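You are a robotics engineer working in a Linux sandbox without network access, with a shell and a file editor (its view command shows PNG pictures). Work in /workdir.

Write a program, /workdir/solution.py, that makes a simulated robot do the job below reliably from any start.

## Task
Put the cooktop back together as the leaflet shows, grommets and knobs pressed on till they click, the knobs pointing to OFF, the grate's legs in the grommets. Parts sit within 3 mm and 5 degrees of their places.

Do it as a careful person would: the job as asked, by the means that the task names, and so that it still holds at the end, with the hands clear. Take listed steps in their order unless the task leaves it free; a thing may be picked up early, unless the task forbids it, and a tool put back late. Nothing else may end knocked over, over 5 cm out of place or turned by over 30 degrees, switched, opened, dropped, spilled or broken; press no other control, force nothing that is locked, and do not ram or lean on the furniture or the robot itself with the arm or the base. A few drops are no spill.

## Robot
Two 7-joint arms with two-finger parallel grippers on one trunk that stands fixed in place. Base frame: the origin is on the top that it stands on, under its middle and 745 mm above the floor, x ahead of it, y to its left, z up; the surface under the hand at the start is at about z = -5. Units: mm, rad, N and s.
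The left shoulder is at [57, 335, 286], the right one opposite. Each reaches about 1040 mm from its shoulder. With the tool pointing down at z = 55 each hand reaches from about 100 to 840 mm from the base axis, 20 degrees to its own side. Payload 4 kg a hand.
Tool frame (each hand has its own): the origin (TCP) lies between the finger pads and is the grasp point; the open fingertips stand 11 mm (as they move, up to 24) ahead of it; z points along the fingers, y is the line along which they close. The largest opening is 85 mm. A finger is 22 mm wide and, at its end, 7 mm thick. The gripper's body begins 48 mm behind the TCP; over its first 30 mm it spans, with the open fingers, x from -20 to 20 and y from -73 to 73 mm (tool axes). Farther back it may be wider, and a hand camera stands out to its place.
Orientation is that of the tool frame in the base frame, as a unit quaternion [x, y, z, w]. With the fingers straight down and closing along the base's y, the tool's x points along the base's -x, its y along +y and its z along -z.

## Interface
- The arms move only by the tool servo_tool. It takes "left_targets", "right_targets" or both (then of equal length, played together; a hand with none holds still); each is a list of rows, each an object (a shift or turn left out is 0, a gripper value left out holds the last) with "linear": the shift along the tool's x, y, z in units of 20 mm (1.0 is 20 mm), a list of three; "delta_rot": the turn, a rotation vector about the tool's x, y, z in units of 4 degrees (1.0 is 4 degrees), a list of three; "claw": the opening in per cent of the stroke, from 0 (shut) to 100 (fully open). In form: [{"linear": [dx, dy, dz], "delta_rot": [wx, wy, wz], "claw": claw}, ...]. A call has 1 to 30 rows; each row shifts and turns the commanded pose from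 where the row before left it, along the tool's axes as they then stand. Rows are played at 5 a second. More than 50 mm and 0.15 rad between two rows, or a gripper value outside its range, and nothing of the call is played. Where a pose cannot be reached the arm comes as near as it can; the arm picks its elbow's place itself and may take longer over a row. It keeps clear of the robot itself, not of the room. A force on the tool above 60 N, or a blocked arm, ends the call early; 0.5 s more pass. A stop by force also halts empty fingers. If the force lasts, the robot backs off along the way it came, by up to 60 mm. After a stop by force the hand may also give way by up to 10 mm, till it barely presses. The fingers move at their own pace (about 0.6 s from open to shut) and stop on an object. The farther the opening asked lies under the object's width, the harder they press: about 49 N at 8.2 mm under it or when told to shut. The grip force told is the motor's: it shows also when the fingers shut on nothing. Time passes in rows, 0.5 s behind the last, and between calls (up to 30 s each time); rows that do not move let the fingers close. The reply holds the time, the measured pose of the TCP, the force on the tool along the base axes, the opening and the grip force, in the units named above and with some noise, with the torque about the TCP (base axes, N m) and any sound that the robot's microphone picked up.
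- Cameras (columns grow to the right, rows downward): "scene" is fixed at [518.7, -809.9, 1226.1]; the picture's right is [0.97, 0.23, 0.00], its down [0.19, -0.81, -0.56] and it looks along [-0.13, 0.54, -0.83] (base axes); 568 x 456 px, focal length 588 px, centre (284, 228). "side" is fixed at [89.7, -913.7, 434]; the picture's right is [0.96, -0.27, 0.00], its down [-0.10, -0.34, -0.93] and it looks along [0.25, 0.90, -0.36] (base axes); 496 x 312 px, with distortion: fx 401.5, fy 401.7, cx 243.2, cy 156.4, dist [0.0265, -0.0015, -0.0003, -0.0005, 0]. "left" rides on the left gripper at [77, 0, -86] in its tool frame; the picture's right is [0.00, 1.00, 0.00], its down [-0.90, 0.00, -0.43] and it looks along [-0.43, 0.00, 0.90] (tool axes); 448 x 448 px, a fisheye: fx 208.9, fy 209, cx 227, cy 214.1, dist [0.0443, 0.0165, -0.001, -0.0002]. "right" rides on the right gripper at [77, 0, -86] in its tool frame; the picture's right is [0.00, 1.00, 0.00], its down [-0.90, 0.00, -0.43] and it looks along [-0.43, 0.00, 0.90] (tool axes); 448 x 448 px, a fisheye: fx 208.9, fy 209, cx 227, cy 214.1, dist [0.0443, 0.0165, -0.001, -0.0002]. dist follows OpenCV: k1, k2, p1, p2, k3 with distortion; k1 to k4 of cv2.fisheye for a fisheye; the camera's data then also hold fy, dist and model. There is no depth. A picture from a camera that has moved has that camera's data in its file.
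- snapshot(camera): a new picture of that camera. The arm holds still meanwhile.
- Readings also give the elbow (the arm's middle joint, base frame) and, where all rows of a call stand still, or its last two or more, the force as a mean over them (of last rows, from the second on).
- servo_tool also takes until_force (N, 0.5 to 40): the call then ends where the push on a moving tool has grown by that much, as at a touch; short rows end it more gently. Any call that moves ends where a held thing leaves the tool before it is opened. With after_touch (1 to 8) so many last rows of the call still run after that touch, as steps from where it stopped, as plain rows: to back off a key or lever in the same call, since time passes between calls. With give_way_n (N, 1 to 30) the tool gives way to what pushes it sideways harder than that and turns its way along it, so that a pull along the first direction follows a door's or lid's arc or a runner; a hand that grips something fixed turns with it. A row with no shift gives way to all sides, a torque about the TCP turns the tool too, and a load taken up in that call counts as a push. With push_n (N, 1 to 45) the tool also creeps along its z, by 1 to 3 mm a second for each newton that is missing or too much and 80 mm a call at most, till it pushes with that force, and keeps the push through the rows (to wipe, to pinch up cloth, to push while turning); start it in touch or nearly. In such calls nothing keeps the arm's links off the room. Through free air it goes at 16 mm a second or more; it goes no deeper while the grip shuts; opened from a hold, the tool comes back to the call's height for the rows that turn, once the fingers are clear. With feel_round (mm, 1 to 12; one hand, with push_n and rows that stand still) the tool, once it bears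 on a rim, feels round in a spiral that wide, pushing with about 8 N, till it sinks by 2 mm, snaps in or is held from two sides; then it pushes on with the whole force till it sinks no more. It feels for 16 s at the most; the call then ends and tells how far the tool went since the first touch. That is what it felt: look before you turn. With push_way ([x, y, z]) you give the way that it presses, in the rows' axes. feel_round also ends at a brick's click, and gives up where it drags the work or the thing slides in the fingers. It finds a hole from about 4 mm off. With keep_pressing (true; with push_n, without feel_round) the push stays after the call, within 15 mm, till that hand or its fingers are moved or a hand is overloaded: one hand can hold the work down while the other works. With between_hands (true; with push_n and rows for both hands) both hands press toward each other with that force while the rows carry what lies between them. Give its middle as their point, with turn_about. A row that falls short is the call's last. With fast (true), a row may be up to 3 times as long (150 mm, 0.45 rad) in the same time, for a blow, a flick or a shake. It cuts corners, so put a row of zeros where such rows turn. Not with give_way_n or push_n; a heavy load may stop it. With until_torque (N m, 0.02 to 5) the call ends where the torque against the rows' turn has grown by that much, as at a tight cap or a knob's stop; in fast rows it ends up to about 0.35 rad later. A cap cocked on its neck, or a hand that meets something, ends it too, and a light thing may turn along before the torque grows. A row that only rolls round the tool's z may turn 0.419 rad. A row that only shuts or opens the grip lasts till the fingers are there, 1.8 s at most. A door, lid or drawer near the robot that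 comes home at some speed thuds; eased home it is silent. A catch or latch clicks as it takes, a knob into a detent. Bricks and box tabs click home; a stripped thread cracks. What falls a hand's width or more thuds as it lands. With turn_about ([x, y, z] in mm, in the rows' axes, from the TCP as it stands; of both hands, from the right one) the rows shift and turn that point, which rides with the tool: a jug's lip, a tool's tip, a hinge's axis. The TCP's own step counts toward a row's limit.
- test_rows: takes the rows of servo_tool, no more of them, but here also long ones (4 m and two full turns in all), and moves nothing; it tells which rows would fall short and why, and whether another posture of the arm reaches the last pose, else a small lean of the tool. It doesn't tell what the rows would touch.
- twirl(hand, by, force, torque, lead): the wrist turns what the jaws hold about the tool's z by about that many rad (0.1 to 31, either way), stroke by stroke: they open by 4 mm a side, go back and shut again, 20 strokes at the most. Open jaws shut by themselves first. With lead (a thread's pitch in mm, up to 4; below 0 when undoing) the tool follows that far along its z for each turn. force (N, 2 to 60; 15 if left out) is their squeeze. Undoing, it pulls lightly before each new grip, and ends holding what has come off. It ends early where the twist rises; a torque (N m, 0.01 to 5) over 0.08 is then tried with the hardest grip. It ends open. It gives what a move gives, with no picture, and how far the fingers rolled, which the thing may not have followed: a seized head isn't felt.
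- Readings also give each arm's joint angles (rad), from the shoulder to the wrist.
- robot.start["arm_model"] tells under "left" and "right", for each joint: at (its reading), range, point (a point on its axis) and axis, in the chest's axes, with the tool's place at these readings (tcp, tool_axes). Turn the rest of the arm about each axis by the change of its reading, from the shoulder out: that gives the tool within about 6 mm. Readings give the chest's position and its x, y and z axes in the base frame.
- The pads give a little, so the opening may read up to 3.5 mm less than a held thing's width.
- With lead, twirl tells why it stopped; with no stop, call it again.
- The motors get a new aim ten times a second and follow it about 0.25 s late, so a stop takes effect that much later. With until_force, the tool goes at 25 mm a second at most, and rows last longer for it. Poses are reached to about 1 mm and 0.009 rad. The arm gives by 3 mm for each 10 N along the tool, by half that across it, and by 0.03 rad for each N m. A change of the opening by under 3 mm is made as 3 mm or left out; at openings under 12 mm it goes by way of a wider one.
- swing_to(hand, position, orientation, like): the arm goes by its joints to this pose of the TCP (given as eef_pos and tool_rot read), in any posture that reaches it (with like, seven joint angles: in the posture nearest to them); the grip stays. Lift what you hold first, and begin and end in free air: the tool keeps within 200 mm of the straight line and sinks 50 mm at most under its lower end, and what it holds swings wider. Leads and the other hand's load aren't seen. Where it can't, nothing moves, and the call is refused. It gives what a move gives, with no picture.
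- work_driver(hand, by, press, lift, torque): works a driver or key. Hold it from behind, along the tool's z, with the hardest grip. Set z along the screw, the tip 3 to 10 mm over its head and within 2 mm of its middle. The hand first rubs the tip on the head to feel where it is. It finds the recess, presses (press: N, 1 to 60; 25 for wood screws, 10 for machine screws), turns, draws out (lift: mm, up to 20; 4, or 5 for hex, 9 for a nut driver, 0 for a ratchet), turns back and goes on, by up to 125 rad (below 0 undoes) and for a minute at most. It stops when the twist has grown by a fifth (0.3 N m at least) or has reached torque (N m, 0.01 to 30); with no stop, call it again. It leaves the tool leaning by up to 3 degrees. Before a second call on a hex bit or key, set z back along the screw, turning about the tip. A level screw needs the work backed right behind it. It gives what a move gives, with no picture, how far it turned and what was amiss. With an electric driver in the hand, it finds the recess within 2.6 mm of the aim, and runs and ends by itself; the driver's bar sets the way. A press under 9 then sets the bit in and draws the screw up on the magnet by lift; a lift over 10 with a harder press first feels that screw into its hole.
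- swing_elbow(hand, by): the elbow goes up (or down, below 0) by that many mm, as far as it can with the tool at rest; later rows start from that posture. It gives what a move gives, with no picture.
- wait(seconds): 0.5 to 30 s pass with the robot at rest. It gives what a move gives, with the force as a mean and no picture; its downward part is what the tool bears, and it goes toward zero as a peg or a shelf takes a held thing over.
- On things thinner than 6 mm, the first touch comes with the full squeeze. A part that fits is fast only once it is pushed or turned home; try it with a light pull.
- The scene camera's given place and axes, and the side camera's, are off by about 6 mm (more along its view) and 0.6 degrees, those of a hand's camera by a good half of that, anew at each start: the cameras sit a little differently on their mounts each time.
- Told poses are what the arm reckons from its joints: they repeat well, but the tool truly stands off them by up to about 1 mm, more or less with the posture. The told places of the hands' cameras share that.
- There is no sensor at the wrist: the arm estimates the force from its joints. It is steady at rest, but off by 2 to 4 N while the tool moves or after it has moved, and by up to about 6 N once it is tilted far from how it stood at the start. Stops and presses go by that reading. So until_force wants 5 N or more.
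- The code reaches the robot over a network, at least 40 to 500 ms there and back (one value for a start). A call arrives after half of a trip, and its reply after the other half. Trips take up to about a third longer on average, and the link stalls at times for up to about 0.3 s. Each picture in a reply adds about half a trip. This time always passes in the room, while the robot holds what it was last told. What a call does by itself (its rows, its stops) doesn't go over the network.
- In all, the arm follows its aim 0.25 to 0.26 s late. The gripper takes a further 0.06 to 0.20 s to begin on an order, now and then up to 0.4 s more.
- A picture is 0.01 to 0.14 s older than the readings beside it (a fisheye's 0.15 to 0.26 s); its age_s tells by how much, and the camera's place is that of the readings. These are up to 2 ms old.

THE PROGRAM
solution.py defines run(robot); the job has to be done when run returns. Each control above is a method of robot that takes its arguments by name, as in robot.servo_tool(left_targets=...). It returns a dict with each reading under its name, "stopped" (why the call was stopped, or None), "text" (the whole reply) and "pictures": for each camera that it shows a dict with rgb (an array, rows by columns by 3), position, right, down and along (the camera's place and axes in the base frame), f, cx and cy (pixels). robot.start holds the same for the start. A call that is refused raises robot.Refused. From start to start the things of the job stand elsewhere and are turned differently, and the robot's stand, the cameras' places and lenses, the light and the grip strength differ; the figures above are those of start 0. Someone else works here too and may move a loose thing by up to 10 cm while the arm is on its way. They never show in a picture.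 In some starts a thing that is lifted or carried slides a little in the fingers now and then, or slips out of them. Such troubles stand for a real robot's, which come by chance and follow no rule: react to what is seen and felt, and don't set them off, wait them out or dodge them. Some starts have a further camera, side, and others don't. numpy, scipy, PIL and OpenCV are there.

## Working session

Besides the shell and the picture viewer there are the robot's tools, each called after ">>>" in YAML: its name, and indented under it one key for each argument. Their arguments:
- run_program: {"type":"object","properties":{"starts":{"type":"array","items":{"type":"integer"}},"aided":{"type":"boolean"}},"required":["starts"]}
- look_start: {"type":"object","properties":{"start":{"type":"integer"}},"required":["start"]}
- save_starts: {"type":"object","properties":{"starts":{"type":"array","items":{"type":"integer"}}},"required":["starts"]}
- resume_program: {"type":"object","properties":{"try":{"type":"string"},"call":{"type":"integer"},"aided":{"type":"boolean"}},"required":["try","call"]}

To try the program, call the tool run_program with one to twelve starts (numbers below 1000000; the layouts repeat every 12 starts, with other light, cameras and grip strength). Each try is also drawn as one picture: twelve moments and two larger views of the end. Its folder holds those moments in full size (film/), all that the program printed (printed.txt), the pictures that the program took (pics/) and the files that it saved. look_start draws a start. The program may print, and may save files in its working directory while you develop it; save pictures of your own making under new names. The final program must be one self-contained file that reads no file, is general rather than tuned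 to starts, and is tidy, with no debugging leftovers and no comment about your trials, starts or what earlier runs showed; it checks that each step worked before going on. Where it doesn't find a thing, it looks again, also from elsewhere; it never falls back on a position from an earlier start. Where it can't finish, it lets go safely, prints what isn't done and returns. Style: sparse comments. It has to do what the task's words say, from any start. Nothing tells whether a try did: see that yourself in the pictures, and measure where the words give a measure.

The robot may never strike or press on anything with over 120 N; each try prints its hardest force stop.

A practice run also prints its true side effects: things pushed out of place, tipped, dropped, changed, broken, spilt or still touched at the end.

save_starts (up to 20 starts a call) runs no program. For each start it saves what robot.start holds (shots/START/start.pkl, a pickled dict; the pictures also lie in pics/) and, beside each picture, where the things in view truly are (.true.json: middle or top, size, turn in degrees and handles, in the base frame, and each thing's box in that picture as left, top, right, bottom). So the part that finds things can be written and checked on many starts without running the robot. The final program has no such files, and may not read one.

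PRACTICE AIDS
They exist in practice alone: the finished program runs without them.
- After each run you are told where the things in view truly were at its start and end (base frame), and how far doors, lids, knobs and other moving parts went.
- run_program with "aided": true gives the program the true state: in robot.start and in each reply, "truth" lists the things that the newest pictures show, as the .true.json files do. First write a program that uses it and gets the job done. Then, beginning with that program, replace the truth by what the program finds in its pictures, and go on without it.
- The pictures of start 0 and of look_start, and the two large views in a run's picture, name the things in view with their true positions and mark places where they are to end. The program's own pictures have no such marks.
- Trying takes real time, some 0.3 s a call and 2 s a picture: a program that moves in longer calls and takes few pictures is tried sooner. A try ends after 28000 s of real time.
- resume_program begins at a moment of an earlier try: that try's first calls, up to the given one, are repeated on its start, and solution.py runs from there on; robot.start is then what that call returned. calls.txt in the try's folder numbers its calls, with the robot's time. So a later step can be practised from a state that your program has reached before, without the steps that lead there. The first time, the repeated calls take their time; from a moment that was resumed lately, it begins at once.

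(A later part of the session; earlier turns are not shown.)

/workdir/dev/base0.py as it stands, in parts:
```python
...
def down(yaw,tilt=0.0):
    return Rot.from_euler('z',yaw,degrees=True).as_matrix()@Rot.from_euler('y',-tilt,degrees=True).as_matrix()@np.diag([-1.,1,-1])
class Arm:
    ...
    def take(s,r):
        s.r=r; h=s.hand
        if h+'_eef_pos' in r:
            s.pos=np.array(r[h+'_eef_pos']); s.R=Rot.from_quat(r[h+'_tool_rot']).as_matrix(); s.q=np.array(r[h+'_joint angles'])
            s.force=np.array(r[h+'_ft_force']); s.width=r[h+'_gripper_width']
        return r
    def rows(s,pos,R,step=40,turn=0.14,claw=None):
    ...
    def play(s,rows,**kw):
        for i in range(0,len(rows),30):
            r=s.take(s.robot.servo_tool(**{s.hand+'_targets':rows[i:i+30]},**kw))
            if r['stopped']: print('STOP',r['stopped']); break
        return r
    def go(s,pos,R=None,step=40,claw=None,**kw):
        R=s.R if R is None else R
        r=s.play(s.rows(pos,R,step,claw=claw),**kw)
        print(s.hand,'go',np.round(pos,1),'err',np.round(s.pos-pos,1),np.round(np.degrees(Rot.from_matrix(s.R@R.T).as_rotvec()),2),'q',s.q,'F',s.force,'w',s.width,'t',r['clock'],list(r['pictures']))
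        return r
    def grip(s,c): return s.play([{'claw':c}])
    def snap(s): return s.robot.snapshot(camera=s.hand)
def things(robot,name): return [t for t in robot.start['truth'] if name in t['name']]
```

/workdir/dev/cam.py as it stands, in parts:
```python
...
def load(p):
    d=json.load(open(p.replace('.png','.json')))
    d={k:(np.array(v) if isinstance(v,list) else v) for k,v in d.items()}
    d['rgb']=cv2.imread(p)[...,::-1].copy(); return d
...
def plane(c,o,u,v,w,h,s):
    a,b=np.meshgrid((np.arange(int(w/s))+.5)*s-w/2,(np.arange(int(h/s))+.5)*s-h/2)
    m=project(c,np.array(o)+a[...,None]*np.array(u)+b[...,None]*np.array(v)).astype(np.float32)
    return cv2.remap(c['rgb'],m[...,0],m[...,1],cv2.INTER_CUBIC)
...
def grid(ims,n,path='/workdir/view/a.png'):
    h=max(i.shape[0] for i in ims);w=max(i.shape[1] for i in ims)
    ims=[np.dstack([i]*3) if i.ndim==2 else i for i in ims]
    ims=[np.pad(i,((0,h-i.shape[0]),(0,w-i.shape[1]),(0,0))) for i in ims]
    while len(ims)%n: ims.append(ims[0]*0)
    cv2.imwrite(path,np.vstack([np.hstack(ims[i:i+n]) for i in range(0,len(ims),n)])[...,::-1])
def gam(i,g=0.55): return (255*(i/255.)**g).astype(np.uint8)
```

```bash
cd /workdir; grep -E "width|touch|STOP|stopped|sound|heard" runs/006_start6/printed.txt | cut -c1-250; grep "left go" runs/006_start6/printed.txt | cut -c1-200; python3 -c "
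import sys; sys.path.insert(0,'dev')
from cam import *
R=[load(f) for f in sorted(glob.glob('runs/006_start6/pics/*right.png'))[1:]]
L=[load(f) for f in sorted(glob.glob('runs/006_start6/pics/*left.png'))[1:]]
def prof(c,o,w,sg=1):
    im=gam(plane(c,o,[sg,0,0],[0,0,-1],w,w,w/400),.6).copy()
    st=10 if w<200 else 50
    for k in np.arange(-(w//2//st)*st,w/2,st):
        p=int(200+k*400/w); cv2.line(im,(p,0),(p,8+8*int(k==0)),(255,0,0)); cv2.line(im,(0,p),(8+8*int(k==0),p),(255,0,0))
    return im
ims=[prof(L[0],[279,-60,280],140)]+[prof(c,[330,-60,280],80) for c in L[1:5]]+[prof(c,[330,60,280],80) for c in R]+[prof(c,[330,-150,330],300) for c in L[5:8]]+[prof(L[8],[330,-150,350],400)]
grid(ims,4)
"
```

```text
left_gripper_width: 85.2
right_gripper_width: 85.2
width 0.0
width 0.0
width 0.0
width 57.6
width 0.0
STOP stopped in row 7 (right hand): the force on the tool changed by as much as was asked; the commanded pose now lies on the row's line, as far along as the tool got
stopped in row 7 (right hand): the force on the tool changed by as much as was asked; the commanded pose now lies on the row's line, as far along as the tool got
touch 100 [ 330.8 -449.6   25. ] [-0.6  0.2  2.2] 84.8
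STOP stopped in row 16 (right hand): the force on the tool changed by as much as was asked; the commanded pose now lies on the row's line, as far along as the tool got
stopped in row 16 (right hand): the force on the tool changed by as much as was asked; the commanded pose now lies on the row's line, as far along as the tool got
touch 70 [ 329.9 -450.6   13.6] [0.1 0.7 1.2] 60.0
STOP stopped in row 14 (right hand): the force on the tool changed by as much as was asked; the commanded pose now lies on the row's line, as far along as the tool got
stopped in row 14 (right hand): the force on the tool changed by as much as was asked; the commanded pose now lies on the row's line, as far along as the tool got
touch 50 [ 330.1 -450.1   16.8] [-1.5  1.7  1.3] 43.2
STOP stopped in row 11 (right hand): the force on the tool changed by as much as was asked; the commanded pose now lies on the row's line, as far along as the tool got
stopped in row 11 (right hand): the force on the tool changed by as much as was asked; the commanded pose now lies on the row's line, as far along as the tool got
touch 22 [ 330.5 -449.8   18.7] [-1.9  2.1  2.3] 19.2
STOP stopped in row 12 (right hand): the force on the tool changed by as much as was asked; the commanded pose now lies on the row's line, as far along as the tool got
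stopped in row 12 (right hand): the force on the tool changed by as much as was asked; the commanded pose now lies on the row's line, as far along as the tool got
touch 0 [ 329.7 -450.6   18.6] [-0.3  2.1  1.7] 0.0
left_gripper_width: 85.2
right_gripper_width: 0.0
stopped in row 12 (right hand): the force on the tool changed by as much as was asked; the commanded pose now lies on the row's line, as far along as the tool got
width 10.4
width 12.0
{'stopped': None, 'text': 'left hand would fall short: row 1 (row 1: joint 4 at its end (1 is at the shoulder); short by 105.0 mm and 0.0 rad; no clear posture reaches the last pose from here)', 'left hand would fall short': 'row 1 (row 1: joint 4 at
left go [376. 250. 150.] err [-1.1  0.1  0.1] [0.08 0.41 0.  ] q [-0.319  0.367 -0.717  2.103  0.335  0.792  0.965] F [ 0.7 -2.3  0.5] w 42.4 t 188.3 []
left go [376. 250.  56.] err [ 0.6 -0.1 -0.3] [-0.08 -0.08 -0.16] q [-0.124  0.567 -0.494  2.224  0.586  0.476  0.74 ] F [-1.7 -4.1  1.3] w 42.4 t 189.7 []
left go [376. 250.  31.] err [ 0.3 -0.1  0.4] [-0.   -0.16  0.32] q [-0.056  0.62  -0.405  2.243  0.649  0.389  0.674] F [-1.3 -1.9  1.6] w 42.4 t 191.5 []
left go [376. 250. 150.] err [ 0.  -0.5 -0.9] [-0.   -0.16  0.  ] q [-0.321  0.365 -0.721  2.11   0.342  0.778  0.958] F [-0.5 -3.9 -0.1] w 10.4 t 194.3 []
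left go [330  60 300] err [-0.3 -0.8  1. ] [-0.    0.16 -0.16] q [-0.082  0.845 -1.782  1.635  0.824  1.686  3.037] F [-2.7 -3.1  1.9] w 10.4 t 199.8 []
left go [376. 250. 150.] err [ -42.7 -169.4  133.7] [-1.2000e-01  1.2000e-01  1.6037e+02] q [ 0.037  1.199 -2.162  1.719  1.059  2.049  3.056] F [-1.8 -2.5  2.5] w 10.4 t 203.0 []
left go [376. 250.  51.] err [ -43.3 -168.7  231.6] [-1.1000e-01 -1.1000e-01  1.5996e+02] q [ 0.037  1.201 -2.162  1.724  1.059  2.049  3.061] F [-3.1 -4.6  0.8] w 10.4 t 204.1 []
left go [376. 250.  31.] err [-116.9 -167.1  186.5] [ -4.44   0.93 134.76] q [ 0.197  1.347 -2.251  2.058  1.07   2.042  3.065] F [-0.2 -3.3  0.4] w 10.4 t 213.1 []
left go [376. 250. 150.] err [-117.1 -166.2   67.6] [ -5.05   0.72 134.39] q [ 0.197  1.344 -2.251  2.065  1.072  2.042  3.063] F [-2.2 -4.6  0. ] w 42.4 t 215.5 []
left go [290. 240. 150.] err [ 0.5 -0.2 -0.2] [-0.14 -0.07  0.17] q [-0.534  1.189 -1.983  2.321  1.019  1.587  1.913] F [-1.6 -5.5 -0.7] w 42.4 t 218.9 []
left go [290. 240.  61.] err [-0.9 -0.6 -0.1] [ 0.18  0.18 -0.45] q [-0.463  1.356 -1.744  2.443  1.295  1.517  1.803] F [-0.6 -4.9  1.8] w 42.4 t 220.5 []
left go [290. 240.  36.] err [0.2 0.3 0. ] [0.22 0.29 0.17] q [-0.454  1.421 -1.677  2.464  1.389  1.52   1.773] F [-1.8 -4.7  2.2] w 42.4 t 222.1 []
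left go [290. 240. 150.] err [-0.9  1.4  0.2] [-0.07 -0.22  0.06] q [-0.536  1.187 -1.988  2.325  1.016  1.588  1.909] F [-3.4 -4.7 -0.8] w 12.0 t 225.1 []
left go [330  60 300] err [ 1.3 -0.4  0.6] [-0.32 -0.   -0.  ] q [ 0.012  1.056 -2.018  1.641  0.99   1.915  2.836] F [-1.7 -0.6 -0.3] w 12.0 t 227.4 []
left go [290. 240. 150.] err [-0.9  0.7 -0.1] [0.04 0.11 0.28] q [-0.59   1.073 -1.895  2.32   0.995  1.452  2.005] F [-0.6 -1.5  2.9] w 12.0 t 231.5 []
left go [290. 240.  56.] err [-0.3  0.5 -0.1] [ 0.22 -0.07 -0.45] q [-0.485  1.234 -1.616  2.452  1.318  1.344  1.85 ] F [-2.2 -2.2  2.3] w 12.0 t 233.1 []
left go [290. 240.  36.] err [ 0.5 -0.5  0.1] [-0.11 -0.33  0.17] q [-0.468  1.274 -1.553  2.471  1.401  1.33   1.805] F [-1.3 -3.1  0.8] w 12.0 t 234.7 []
left go [290. 240. 150.] err [-0.3  0.2  0.4] [-0.18  0.18  0.17] q [-0.599  1.07  -1.89   2.316  0.993  1.443  2.019] F [-3.1 -3.2  0.1] w 42.8 t 237.6 []
```

View /workdir/view/a.png

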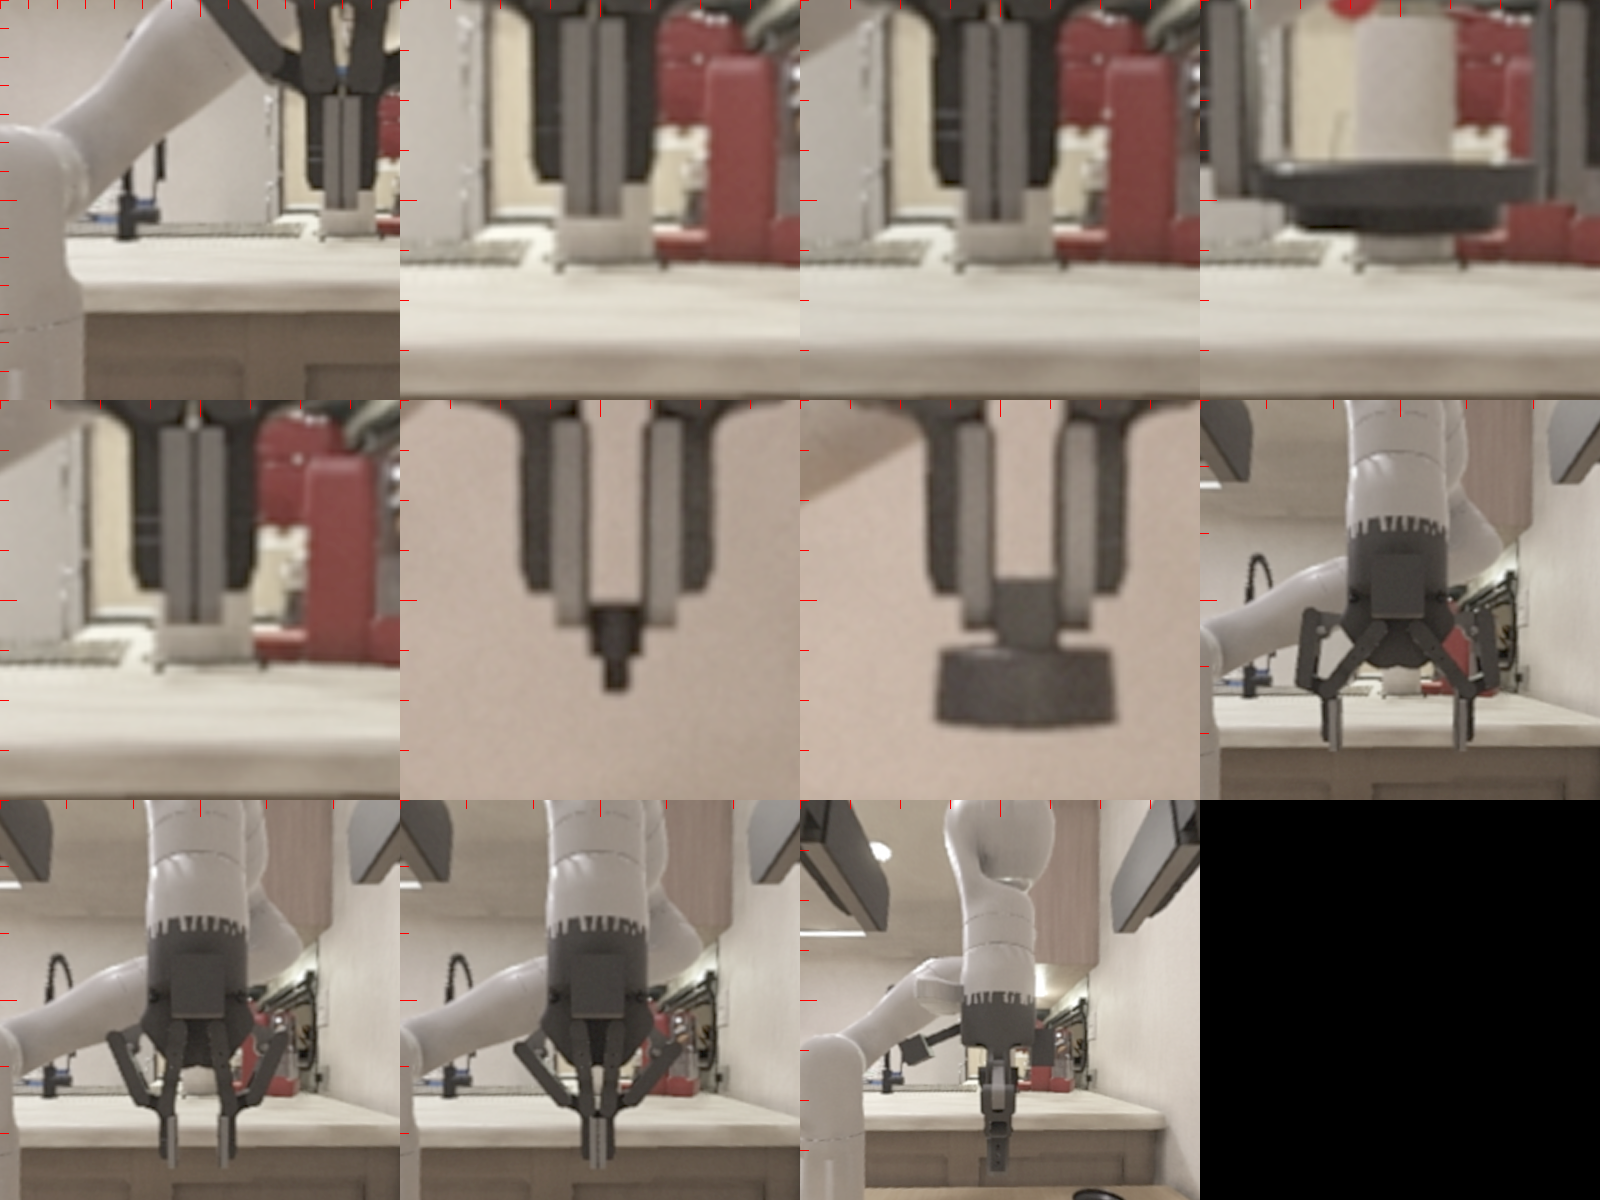

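```bash
cd /workdir; grep -E "^right go|^width" runs/006_start6/printed.txt | cut -c1-170 | sed -n '10,16p;19,24p;28,33p;37,42p'; sed -n 14,24p runs/006_start6/calls.txt
```

```text
right go [ 458. -424.   29.] err [ 0.1 -1.  -0.2] [0.11 0.   0.11] q [-0.969  1.204 -1.319  1.953  1.304  1.213  2.253] F [0.6 1.4 2. ] w 0.0 t 29.4 []
right go [ 458. -424.  150.] err [-0.3  0.9 -1.1] [0.11 0.   0.  ] q [-1.025  1.023 -1.52   1.847  1.047  1.386  2.384] F [-1.4  0.3  1.2] w 26.0 t 33.2 []
right go [ 134. -210.  150.] err [ 56.  -33.4   1. ] [ -0.57   0.24 -15.27] q [-0.901  0.431 -1.848  2.527  0.572  0.838  3.06 ] F [-0.2  0.5  0.4] w 85.2 t 37.0 []
right go [ 134. -210.   60.] err [ 55.4 -32.6  90.3] [ -0.41   0.41 -14.79] q [-0.89   0.433 -1.843  2.529  0.574  0.834  3.06 ] F [ 0.6  0.2 -0.6] w 85.2 t 38.0 []
right go [ 134. -210.   35.] err [ 55.4 -33.  114.2] [ -0.57   0.24 -14.79] q [-0.883  0.431 -1.834  2.532  0.578  0.829  3.06 ] F [0.4 1.1 0.6] w 85.2 t 39.0 []
width 0.0
right go [ 134. -210.  150.] err [ 47.2 -26.    1. ] [ -0.89   0.57 -12.34] q [-0.84   0.421 -1.848  2.527  0.553  0.836  3.061] F [-0.7  0.4  0.3] w 0.0 t 41.8 []
right go [ 134. -210.   55.] err [  9.5   6.3 100.8] [-0.16  0.    0.  ] q [-0.541  0.466 -1.929  2.531  0.581  0.878  2.885] F [-1.6  2.1  1.7] w 0.0 t 50.4 []
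right go [ 134. -210.   35.] err [  9.8   7.4 119.8] [-0.16  0.   -0.08] q [-0.543  0.45  -1.913  2.532  0.571  0.86   2.908] F [-1.8  1.5  2.2] w 0.0 t 51.4 []
right go [ 134. -210.  150.] err [8.6 6.7 4.3] [-0.49  0.32  0.  ] q [-0.532  0.452 -1.902  2.529  0.565  0.866  2.911] F [-0.7  1.7  0.5] w 85.2 t 54.1 []
right go [ 488. -185.  150.] err [-51.5  -2.2   1.8] [-0.08 -0.24 -0.16] q [-0.284  1.522 -2.089  1.869  1.358  2.047  3.063] F [-2.4  0.3  1.2] w 68.0 t 57.6 []
right go [ 488. -185.   62.] err [-48.8  -1.1  80.9] [-0.08 -0.24 -0.65] q [-0.281  1.545 -2.082  1.871  1.382  2.051  3.061] F [-0.8  1.2  0.8] w 68.0 t 58.6 []
right go [ 488. -185.   37.] err [-46.8   0.   98.3] [-0.32 -0.65 -0.65] q [-0.281  1.555 -2.066  1.878  1.401  2.044  3.061] F [-0.6  1.3  1.2] w 68.0 t 59.8 []
right go [ 488. -185.  150.] err [-47.1  37.3  43.7] [ 0.08 -0.4  -0.08] q [-0.19   1.424 -2.093  1.745  1.316  2.049  3.054] F [1.1 0.7 1.9] w 0.0 t 69.9 []
right go [ 488. -185.   57.] err [-42.8  34.  122.3] [ 0.08 -0.24 -0.16] q [-0.197  1.461 -2.089  1.759  1.349  2.051  3.063] F [-0.8  0.1  0.3] w 0.0 t 70.9 []
right go [ 488. -185.   37.] err [-38.9  29.  119.1] [-0.08 -0.41 -0.65] q [-0.211  1.511 -2.075  1.789  1.395  2.046  3.067] F [-0.9  0.7  1.9] w 0.0 t 73.7 []
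right go [ 488. -185.  150.] err [-38.3  28.2   6.2] [ 0.08 -0.41 -0.65] q [-0.215  1.511 -2.073  1.791  1.396  2.044  3.068] F [-0.7  1.  -0.1] w 68.4 t 76.3 []
right go [ 297. -197.  150.] err [-0.1 -0.6 -1.3] [ 0.08 -0.57 -0.16] q [-0.323  1.299 -2.026  2.265  1.077  1.728  2.665] F [2.1 1.8 0.4] w 85.2 t 78.1 []
right go [ 297. -197.   45.] err [-1.3  0.5 -0.7] [ 0.08  0.57 -0.16] q [-0.295  1.518 -1.784  2.382  1.374  1.672  2.606] F [-2.2 -0.9  2.2] w 85.2 t 79.5 []
right go [330 -60 300] err [0.1 0.5 0.7] [-0.16 -0.16 -0.32] q [ 0.012  1.042 -1.998  1.637  0.979  1.906  2.838] F [ 0.7  0.  -1.5] w 57.6 t 87.4 []
right go [ 297. -197.  150.] err [-0.4 -1.1 -1.5] [0.   0.49 0.32] q [-0.33   1.306 -2.021  2.251  1.068  1.73   2.691] F [ 0.   1.  -0.7] w 57.6 t 91.3 []
right go [ 297. -197.   40.] err [0.  1.  1.4] [0.24 0.08 0.08] q [-0.295  1.522 -1.775  2.388  1.389  1.67   2.608] F [ 0.4  0.7 -1.7] w 57.6 t 93.5 []
right go [ 297. -197.   20.] err [1.  0.3 0.5] [-0.08 -0.24 -0.4 ] q [-0.291  1.562 -1.712  2.4    1.461  1.663  2.592] F [-0.4  0.5  3.4] w 57.6 t 96.0 []
right go [ 297. -197.  150.] err [-1.1 -0.2 -0.9] [ 0.16 -0.    0.16] q [-0.33   1.29  -2.016  2.258  1.068  1.714  2.684] F [-1.9  1.  -0.4] w 85.2 t 99.4 []
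right go [ 607. -212.  150.] err [-176.6    8.7   -1.1] [-0.16 -0.32 -0.32] q [-0.325  1.529 -2.094  1.909  1.342  2.049  3.056] F [-1.2  3.   0.1] w 68.4 t 101.3 []
14 30.9 s servo_tool
15 33.2 s servo_tool
16 37.0 s servo_tool
17 38.0 s servo_tool
18 39.0 s servo_tool
19 40.8 s servo_tool
20 41.8 s servo_tool
21 44.2 s servo_tool
22 45.5 s wait
23 45.8 s snapshot
24 49.4 s servo_tool
```

View /workdir/runs/006_start6/film.png

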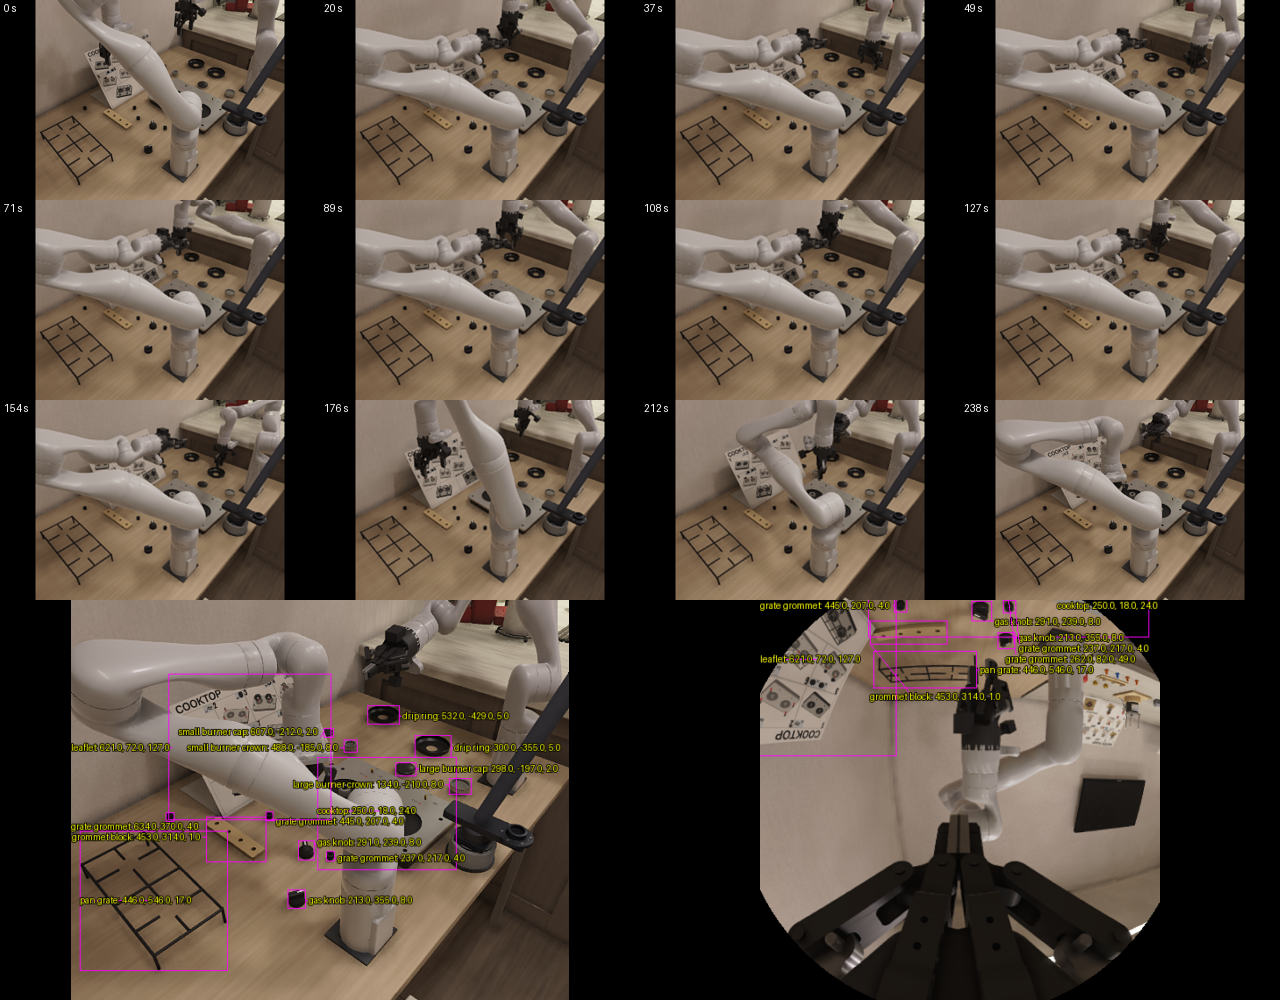

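```bash
cd /workdir; cat > dev/kin0.py <<'E'
class Kin:
    def __init__(s,m,chest):
        s.at=np.array(m['at']); s.lim=np.array(m['range']); s.pt=np.array(m['point'])+chest; s.ax=np.array(m['axis']); s.ax/=np.linalg.norm(s.ax,axis=1)[:,None]
        s.tcp=np.array(m['tcp'])+chest; s.R=Rot.from_matrix(np.array(m['tool_axes']).T).as_matrix()
    def fk(s,q):
        R=np.eye(3);t=np.zeros(3);P=[];A=[]
        for i in range(7):
            P.append(R@s.pt[i]+t);A.append(R@s.ax[i])
            r=Rot.from_rotvec(s.ax[i]*(q[i]-s.at[i])).as_matrix()
            t=t+R@(s.pt[i]-r@s.pt[i]);R=R@r
        return R@s.tcp+t,R@s.R,np.array(P),np.array(A)
    def ik(s,p,R,q):
        q=np.array(q,float)
        for _ in range(100):
            t,r,P,A=s.fk(q)
            e=np.r_[(p-t)/300,Rot.from_matrix(R@r.T).as_rotvec()]
            if np.abs(e).max()<1e-4: break
            J=np.c_[np.cross(A,t-P)/300,A].T; J[:,2]=0
            d=J.T@np.linalg.solve(J@J.T+1e-4*np.eye(6),e); q+=d*min(1,.4/np.abs(d).max())
        q=(q+np.pi)%(2*np.pi)-np.pi
        return q
E
cat dev/base0.py dev/kin0.py > dev/t.py; cat >> dev/t.py <<'E'
np.set_printoptions(precision=3,suppress=True)
for i in [0,3]:
  s=pickle.load(open(f'shots/{i}/start.pkl','rb'))
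  for h in ['left','right']:
    k=Kin(s['arm_model'][h],np.array(s['chest position']))
    t,r,P,A=k.fk(np.zeros(7)); print(t,r.ravel()); 
    if i==0: print(np.c_[P,A])
E
python3 dev/t.py
cat dev/base0.py dev/kin0.py > solution.py; cat >> solution.py <<'E'
def run(robot):
    np.set_printoptions(precision=3,suppress=True,linewidth=200)
    L,R=Arm(robot,'left'),Arm(robot,'right')
    K={h:Kin(robot.start['arm_model'][h],np.array(robot.start['chest position'])) for h in ['left','right']}
    def sw(a,p,Rr):
        q=K[a.hand].ik(np.array(p),Rr,[0,.4,0,1.8,0,.9,1.5]); t=a.r['clock']
        try: r=a.take(robot.swing_to(hand=a.hand,position=list(map(float,p)),orientation=Rot.from_matrix(Rr).as_quat().tolist(),like=q.tolist()))
        except robot.Refused as e: print('refused',p,e); return
        print('sw',p,'want',q,'got',a.q,'err',a.pos-p,'fk',K[a.hand].fk(a.q)[0]-a.pos,'dt',round(r['clock']-t,1),r['stopped'],a.force, r['text'].split('\n')[0])
    def look(a):
        robot.wait(seconds=0.5); a.snap()
    sw(R,R.pos,down(0))
    sw(R,[400,-300,200],down(0))
    sw(R,[400,-300,200],down(150))
    R.go([400,-300,200],down(0)); R.go([300,-100,200],down(0)); R.go([300,-100,120],down(90)); R.go([500,-400,120],down(0))
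    r=R.take(robot.swing_elbow(hand='right',by=200)); print(R.q,R.pos,r['clock'],r['text'].split('\n')[0])
    sw(R,[400,-300,200],down(150)); sw(R,[400,-300,200],down(240)); sw(R,[400,-300,200],down(-60))
    Rr=down(-90,80)
    sw(L,np.array([330,130,285])-Rr@np.array([77,0,-86]),Rr)
    def show(a,b,name,off,yaw,tilt,z,w):
        sw(a,[400,-300,250],down(0))
        p=np.array([t for t in a.snap()['truth'] if t['name']==name][0]['centre'][:2])+off
        Rr=down(yaw,tilt); g=np.r_[p,z]-Rr[:,2]*18
        sw(a,g+[0,0,60],Rr); a.grip(w); a.go(g,Rr,step=10); a.grip(0); print('width',a.width)
        a.go(g+[0,0,100],Rr); sw(a,[330,-60+18*np.sin(np.radians(-tilt)),300],down(90,tilt)); look(b); a.snap()
        sw(a,g+[0,0,100],Rr);a.go(g,Rr,step=10); a.grip(w); a.go(g+[0,0,100],Rr)
    z0=robot.start['truth'][0]['foot_top_z'][0]
    show(R,L,'small burner crown',[0,0],90,0,z0+22,80)
    show(R,L,'small burner cap',[0,0],90,0,z0+9,80)
    show(R,L,'drip ring',[0,-51],0,0,z0+16,30)
    show(R,L,'large burner crown',[0,0],58,-25,z0+22,100)
    for p in [[200,0,200],[150,0,200],[100,0,200],[100,-80,100],[67,-76,100],[30,-76,100]]: sw(R,p,down(90))
E
```

```text
[  59.931  328.595 1330.496] [-1.  0. -0. -0. -1.  0. -0.  0.  1.]
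[[  60.1    330.     157.6      0.       0.      -1.   ]
 [  60.064  335.371  285.9      0.       1.       0.   ]
 [  60.1    341.741  496.377   -0.       0.       1.   ]
 [  60.13   335.335  706.697   -0.       1.      -0.   ]
 [  60.07   329.007  915.107   -0.       0.       1.   ]
 [  60.054  328.78  1020.996   -0.       1.      -0.   ]
 [  59.999  328.606 1188.496   -0.       0.       1.   ]]
[  60.026 -328.62  1330.5  ] [-1. -0.  0.  0. -1.  0.  0.  0.  1.]
[[  60.1   -330.     157.6      0.       0.       1.   ]
 [  60.095 -335.415  285.9      0.       1.       0.   ]
 [  60.094 -341.791  496.274   -0.      -0.      -1.   ]
 [  60.125 -335.37   706.699    0.       1.      -0.   ]
 [  60.188 -329.01   915.098   -0.      -0.      -1.   ]
 [  60.133 -328.826 1021.       0.       1.      -0.   ]
 [  60.045 -328.617 1188.5     -0.      -0.      -1.   ]]
[  60.25   328.656 1330.339] [-1.  0. -0. -0. -1.  0. -0.  0.  1.]
[  60.16  -328.693 1330.459] [-1.  0. -0. -0. -1. -0. -0. -0.  1.]
```

>>> run_program:
  starts: [6]
  aided: true

```text
start 6: the program ran to its end; ended at 286 s after 78 calls; force stops 0; side effects: none; picture: runs/007_start6/film.png
truly, at the start (base frame, mm): cooktop middle [250.0, 18.0, 24.0], turned -3.0 degrees; drip ring middle [300.0, -356.0, 5.0], turned -84.0 degrees; large burner crown middle [134.0, -210.0, 8.0], turned 76.0 degrees; large burner cap middle [297.0, -197.0, 2.0], turned -108.0 degrees; drip ring middle [458.0, -373.0, 5.0], turned 47.0 degrees; small burner crown middle [488.0, -185.0, 8.0], turned 42.0 degrees; small burner cap middle [607.0, -212.0, 2.0], turned -111.0 degrees; pan grate middle [446.0, 546.0, 17.0], turned -5.0 degrees; gas knob middle [213.0, 355.0, 8.0], turned 149.0 degrees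; gas knob middle [290.0, 240.0, 8.0], turned -127.0 degrees; grate grommet middle [237.0, 217.0, 4.0], turned -35.0 degrees; grate grommet middle [445.0, 207.0, 4.0], turned -63.0 degrees; grate grommet middle [634.0, 370.0, 4.0], turned -105.0 degrees; grate grommet middle [376.0, 250.0, 4.0], turned -147.0 degrees; grommet block middle [453.0, 314.0, 1.0], turned -91.0 degrees; leaflet middle [621.0, 72.0, 127.0], turned -91.0 degrees
truly, at the end (base frame, mm): cooktop middle [250.0, 18.0, 24.0], turned -3.0 degrees; drip ring middle [301.0, -357.0, 5.0], turned -82.0 degrees; large burner crown middle [134.0, -210.0, 8.0], turned 75.0 degrees; large burner cap middle [297.0, -197.0, 2.0], turned -108.0 degrees; drip ring middle [458.0, -373.0, 5.0], turned 47.0 degrees; small burner crown middle [488.0, -184.0, 8.0], turned 43.0 degrees; small burner cap middle [607.0, -212.0, 2.0], turned -111.0 degrees; pan grate middle [446.0, 546.0, 17.0], turned -5.0 degrees; gas knob middle [213.0, 355.0, 8.0], turned 149.0 degrees; gas knob middle [290.0, 240.0, 8.0], turned -127.0 degrees; grate grommet middle [237.0, 217.0, 4.0], turned -35.0 degrees; grate grommet middle [445.0, 207.0, 4.0], turned -63.0 degrees; grate grommet middle [634.0, 370.0, 4.0], turned -105.0 degrees; grate grommet middle [376.0, 250.0, 4.0], turned -147.0 degrees; leaflet middle [621.0, 72.0, 127.0], turned -91.0 degrees
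.314] want [ 1.011  0.422  0.     2.372  0.001  0.783 -3.141] got [ 1.127  0.426  0.157  2.375 -0.07   0.787 -3.04 ] err [ 0.469 -0.351 -0.514] fk [ 0.225 -0.24  -0.025] dt 19.1 None [-2.6  0.5  1. ] clock: 241.3
right go [ 138.  -203.5   33.3] err [ 0.1 -0.2  0.2] [ 0.06 -0.14 -0.02] q [ 1.215  0.634  0.272  2.421 -0.258  0.559 -2.838] F [-1.6  0.5  1.5] w 85.2 t 245.0 []
width 52.8
right go [ 138.  -203.5  133.3] err [-0.2 -0.6  0.4] [ 0.16 -0.08 -0.04] q [ 1.445  0.316  0.538  2.344 -0.134  0.96  -2.922] F [-0.6  2.  -2. ] w 52.8 t 248.3 []
refused [330, np.float64(-52.39287128866741), 300] it found no way there; nothing moved
sw [ 138.031 -203.549  133.314] want [ 1.011  0.301  0.     2.326  0.001  0.951 -3.141] got [ 1.183  0.305  0.215  2.328 -0.056  0.956 -3.051] err [ 0.369  0.249 -0.014] fk [ 0.268  0.358 -0.172] dt 4.5 None [-0.5  2.2 -0.9] clock: 252.8
right go [ 138.  -203.5   33.3] err [-0.2 -0.8  0.3] [ 0.1   0.01 -0.05] q [ 1.274  0.641  0.354  2.424 -0.333  0.572 -2.747] F [-1.3  0.6  3.9] w 52.8 t 255.6 []
right go [ 138.  -203.5  133.3] err [ 0.1 -0.4  0.4] [ 0.44 -0.15  0.41] q [ 1.426  0.309  0.513  2.347 -0.127  0.955 -2.927] F [-0.2 -0.2 -1.1] w 85.2 t 258.7 []
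sw [200, 0, 200] want [ 1.166  0.249  0.     1.947 -0.     0.946 -2.737] got [ 1.178  0.25   0.012  1.946  0.     0.946 -2.737] err [-0.1  0.6  0.2] fk [ 0.595 -0.224 -0.412] dt 2.3 None [-1.2 -0.3  0. ] clock: 261.0
sw [150, 0, 200] want [ 1.301  0.214  0.     1.994 -0.     0.933 -2.872] got [ 1.279  0.211 -0.026  1.998  0.007  0.929 -2.88 ] err [-0.4 -0.3  0.2] fk [ 0.438 -0.382  0.163] dt 1.4 None [0.6 2.1 1.7] clock: 262.4
sw [100, 0, 200] want [ 1.447  0.194  0.     2.021 -0.     0.926 -3.018] got [ 1.438  0.192 -0.009  2.026  0.002  0.92  -3.019] err [-0.2 -0.2 -0.1] fk [ 0.512 -0.217 -0.267] dt 1.5 None [-0.2  1.7  0.4] clock: 263.9
sw [100, -80, 100] want [ 1.408  0.272  0.     2.407 -0.     0.462 -2.978] got [ 1.4    0.271 -0.005  2.41   0.     0.457 -2.976] err [ 0.4 -0.2  0.1] fk [ 0.129  0.307 -0.144] dt 2.4 None [-0.2  1.3  0.9] clock: 266.3
sw [67, -76, 100] want [ 1.539  0.274  0.     2.405 -0.     0.463 -3.11 ] got [ 1.595  0.271  0.07   2.41  -0.042  0.459 -3.063] err [0.2 0.  0.1] fk [ 0.367 -0.279 -0.265] dt 1.4 None [ 0.3  1.6 -1.9] clock: 267.7
sw [30, -76, 100] want [ 1.684  0.276  0.     2.4   -0.     0.465  3.028] got [ 1.616  0.281 -0.077  2.396  0.042  0.466  2.979] err [ 0.2  0.1 -0.3] fk [0.034 0.549 0.1  ] dt 18.4 None [-0.3  1.   0.1] clock: 286.1
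```

```bash
cd /workdir; head -13 runs/007_start6/printed.txt | cut -c1-260; grep -E "^width|refused|STOP" runs/007_start6/printed.txt; grep -o "dt [0-9.]*" runs/007_start6/printed.txt | tr '\n' ' '; python3 -c "
import sys; sys.path.insert(0,'dev')
from cam import *
R=[load(f) for f in sorted(glob.glob('runs/007_start6/pics/*right.png'))[1:]]
L=[load(f) for f in sorted(glob.glob('runs/007_start6/pics/*left.png'))[1:]]
def prof(c,o,w,sg=1):
    im=gam(plane(c,o,[sg,0,0],[0,0,-1],w,w,w/400),.8).copy()
    st=10 if w<200 else 50
    for k in np.arange(-(w//2//st)*st,w/2,st):
        p=int(200+k*400/w); cv2.line(im,(p,0),(p,8+8*int(k==0)),(255,0,0)); cv2.line(im,(0,p),(8+8*int(k==0),p),(255,0,0))
    return im
ims=[prof(c,[330,-60,280],60) for c in L[:2]]+[prof(L[2],[279,-60,280],130)]+[cv2.resize(c['rgb'][110:310,127+o:327+o],None,fx=2,fy=2,interpolation=cv2.INTER_CUBIC) for c,o in zip(R[1:6:2],[0,0,70])]
grid(ims,3)
"
```

```text
sw [366.6 -84.9 339.3] want [ 0.671  0.196  0.     1.533 -0.     1.413  2.47 ] got [ 0.627  0.197 -0.058  1.532  0.014  1.412  2.456] err [-0.1  0.1  0. ] fk [ 0.012 -0.115  0.169] dt 1.5 None [0.3 1.  1.2] clock: 1.5
sw [400, -300, 200] want [ 0.084  0.213  0.     1.997 -0.     0.932  3.057] got [ 0.103  0.211  0.023  1.998 -0.005  0.929  3.063] err [ 0.2 -0.4  0.2] fk [0.648 0.022 0.027] dt 2.7 None [-0.6  2.5  0. ] clock: 4.2
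sw [400, -300, 200] want [ 0.084  0.213  0.     1.997 -0.     0.932 -0.608] got [ 0.087  0.211  0.009  2.    -0.007  0.93  -0.599] err [-0.3 -0.3  0.1] fk [-0.248 -0.337 -0.352] dt 11.6 None [-0.6  1.2  0.5] clock: 15.8
right go [ 400 -300  200] err [ 0.3 -0.3  0.1] [-0.46 -0.11  0.23] q [ 0.552  0.225  0.557  2.012 -0.14   0.939 -3.063] F [-0.5  0.9  0.2] w 85.2 t 20.5 []
right go [ 300 -100  200] err [0.  0.7 0.5] [0.11 0.11 0.  ] q [ 1.829  0.634  1.627  2.049 -0.681  1.223 -3.061] F [-1.6  1.7 -0.4] w 85.2 t 22.9 []
right go [ 300 -100  120] err [0.  0.1 0.8] [ 0.16 -0.   -0.16] q [ 1.541  0.517  1.075  2.175 -0.642  0.813 -1.627] F [-1.4  0.8  1.6] w 85.2 t 26.1 []
right go [ 500 -400  120] err [ 0.3  0.3 -0.8] [ 0.11  0.34 -0.11] q [ 0.571  0.862  1.25   1.81  -0.894  1.178 -2.164] F [-1.4  0.4 -0.9] w 85.2 t 30.3 []
[ 0.134  0.569  0.436  1.794 -0.309  0.852 -2.697] [ 500.3 -400.1  119.7] 32.9 clock: 32.9
sw [400, -300, 200] want [ 0.084  0.213  0.     1.997 -0.     0.932 -0.608] got [ 0.061  0.209 -0.028  2.002  0.009  0.927 -0.623] err [-0.4  0.1  0.2] fk [-0.488 -0.596 -0.158] dt 7.7 None [0.5 0.7 1.2] clock: 40.6
sw [400, -300, 200] want [ 0.084  0.212  0.     1.997 -0.     0.932  0.963] got [ 0.049  0.211 -0.042  2.     0.012  0.927  0.951] err [-0.2 -0.4  0. ] fk [ 0.021  0.127 -0.065] dt 5.5 None [0.  0.8 0.7] clock: 46.1
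sw [400, -300, 200] want [ 0.084  0.212  0.     1.997 -0.     0.932  2.01 ] got [ 0.054  0.213 -0.035  1.998  0.009  0.927  1.998] err [-0.1 -0.2 -0.1] fk [ 0.77   0.035 -0.176] dt 4.1 None [0.  1.3 1.1] clock: 50.2
sw [330.     31.936 345.896] want [-0.029  0.328  0.     2.373 -1.47   1.425 -0.445] got [-0.059  0.33  -0.038  2.37  -1.464  1.412 -0.449] err [-0.4   -0.036 -0.296] fk [-0.485  0.047 -0.231] dt 59.1 None [-3.7 -4.3  1.8] clock: 59.1
sw [400, -300, 250] want [ 0.084  0.145  0.     1.896 -0.     1.1    3.057] got [ 0.024  0.145 -0.066  1.897  0.01   1.094  3.042] err [ 0.2 -0.5  0.2] fk [ 0.552 -0.093 -0.217] dt 13.0 None [0.  1.4 0.3] clock: 63.2
width 39.2
width 44.0
width 3.6
STOP stopped in row 10 (right hand): the held thing left the tool; the commanded pose is now the measured one
width 52.8
refused [330, np.float64(-52.39287128866741), 300] it found no way there; nothing moved
dt 1.5 dt 2.7 dt 11.6 dt 7.7 dt 5.5 dt 4.1 dt 59.1 dt 13.0 dt 15.6 dt 2.3 dt 4.8 dt 15.2 dt 15.4 dt 2.7 dt 5.0 dt 14.9 dt 18.3 dt 3.5 dt 6.0 dt 17.8 dt 19.1 dt 4.5 dt 2.3 dt 1.4 dt 1.5 dt 2.4 dt 1.4 dt 18.4 
```

View /workdir/view/a.png

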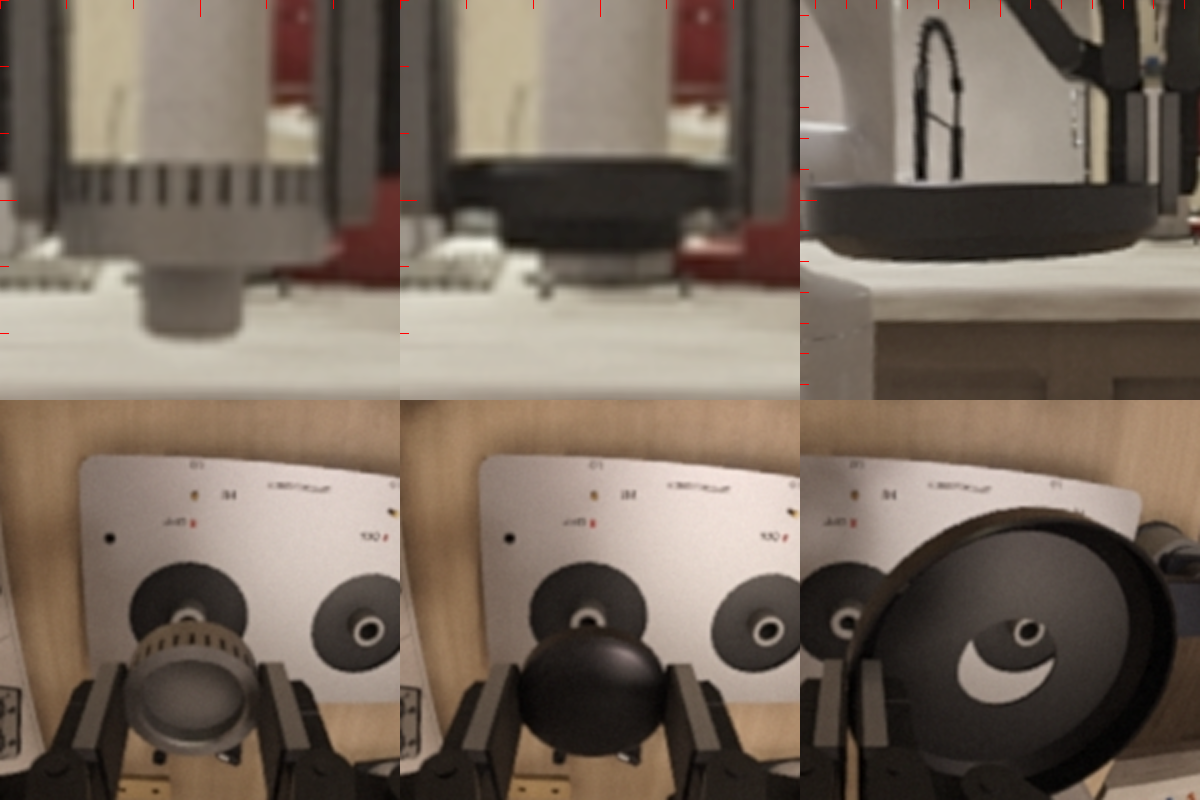

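```bash
cd /workdir; cat dev/base0.py dev/kin0.py > solution.py; cat >> solution.py <<'E'
def run(robot):
    np.set_printoptions(precision=2,suppress=True,linewidth=200)
    L,R=Arm(robot,'left'),Arm(robot,'right')
    K={h:Kin(robot.start['arm_model'][h],np.array(robot.start['chest position'])) for h in ['left','right']}
    def sw(a,p,Rr):
        q=K[a.hand].ik(np.array(p),Rr,[0,.4,0,1.8,0,.9,1.5]); t=a.r['clock']
        try: r=a.take(robot.swing_to(hand=a.hand,position=list(map(float,p)),orientation=Rot.from_matrix(Rr).as_quat().tolist(),like=q.tolist()))
        except robot.Refused as e: print('refused',p,e); return
    def look(a):
        robot.wait(seconds=0.5); a.snap()
    def rep(s,a): print(s,a.pos,np.degrees(Rot.from_matrix(a.R@down(120).T).as_rotvec()),a.force,a.r['clock'])
    sw(L,[160,612,330],down(150))
    sw(R,[350,-200,200],down(120)); rep('swing',R)
    for i in range(5): R.take(robot.wait(seconds=0.5+i)); rep('wait',R)
    for i in range(4): R.play([{'linear':[0,0,0]}]); rep('zero',R)
    for i in range(5): R.play([{'linear':(R.R.T@[0.3,0,0]/20).tolist()}]); rep('x.3',R)
    for i in range(5): R.play([{'linear':(R.R.T@[0,0,-3]/20).tolist()}]); rep('z-3',R)
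    for i in range(5): R.play(R.rows([350,-200,170],down(120))); rep('fix',R)
    c=np.array(things(robot,'cooktop')[0]['centre'])*[1,1,0]
    for a,sg in [(R,1),(L,-1)]:
        for yaw,tilt,z,off in [(60,0,190,[0,0]),(90,-25,150,[0,60]),(90,20,200,[0,-60]),(120,0,110,[-40,-80]),(150,0,110,[20,80]),(180,0,200,[0,0]),(180,0,90,[-50,85]),(180,0,90,[-50,-85]),(225,0,160,[0,0]),(270,0,190,[0,0]),(330,0,170,[-30,0])]:
            Rr=down(sg*yaw,tilt); o=Rr@np.array([77,0,-86])
            sw(a,c+[off[0]-o[0],sg*off[1]-o[1],z],Rr); look(a)
        z0=robot.start['truth'][0]['foot_top_z'][0]
        for yaw in [270,180,90]:
            sw(a,c+[0,0,110],down(sg*yaw)); a.play(a.rows(c+[0,0,z0+70],a.R,claw=0)); a.play(a.rows(c+[0,0,z0+50],a.R,step=1),until_force=8); rep('touch',a); a.take(robot.wait(seconds=.5)); rep('touch',a); a.play(a.rows(c+[0,0,110],a.R))
        look(a)
        a.play(a.rows(c+[0,0,200],a.R,claw=100))
        sw(a,[160,-sg*612,330],down(-sg*150)); look(a)
E
```

```text
(no output)
```

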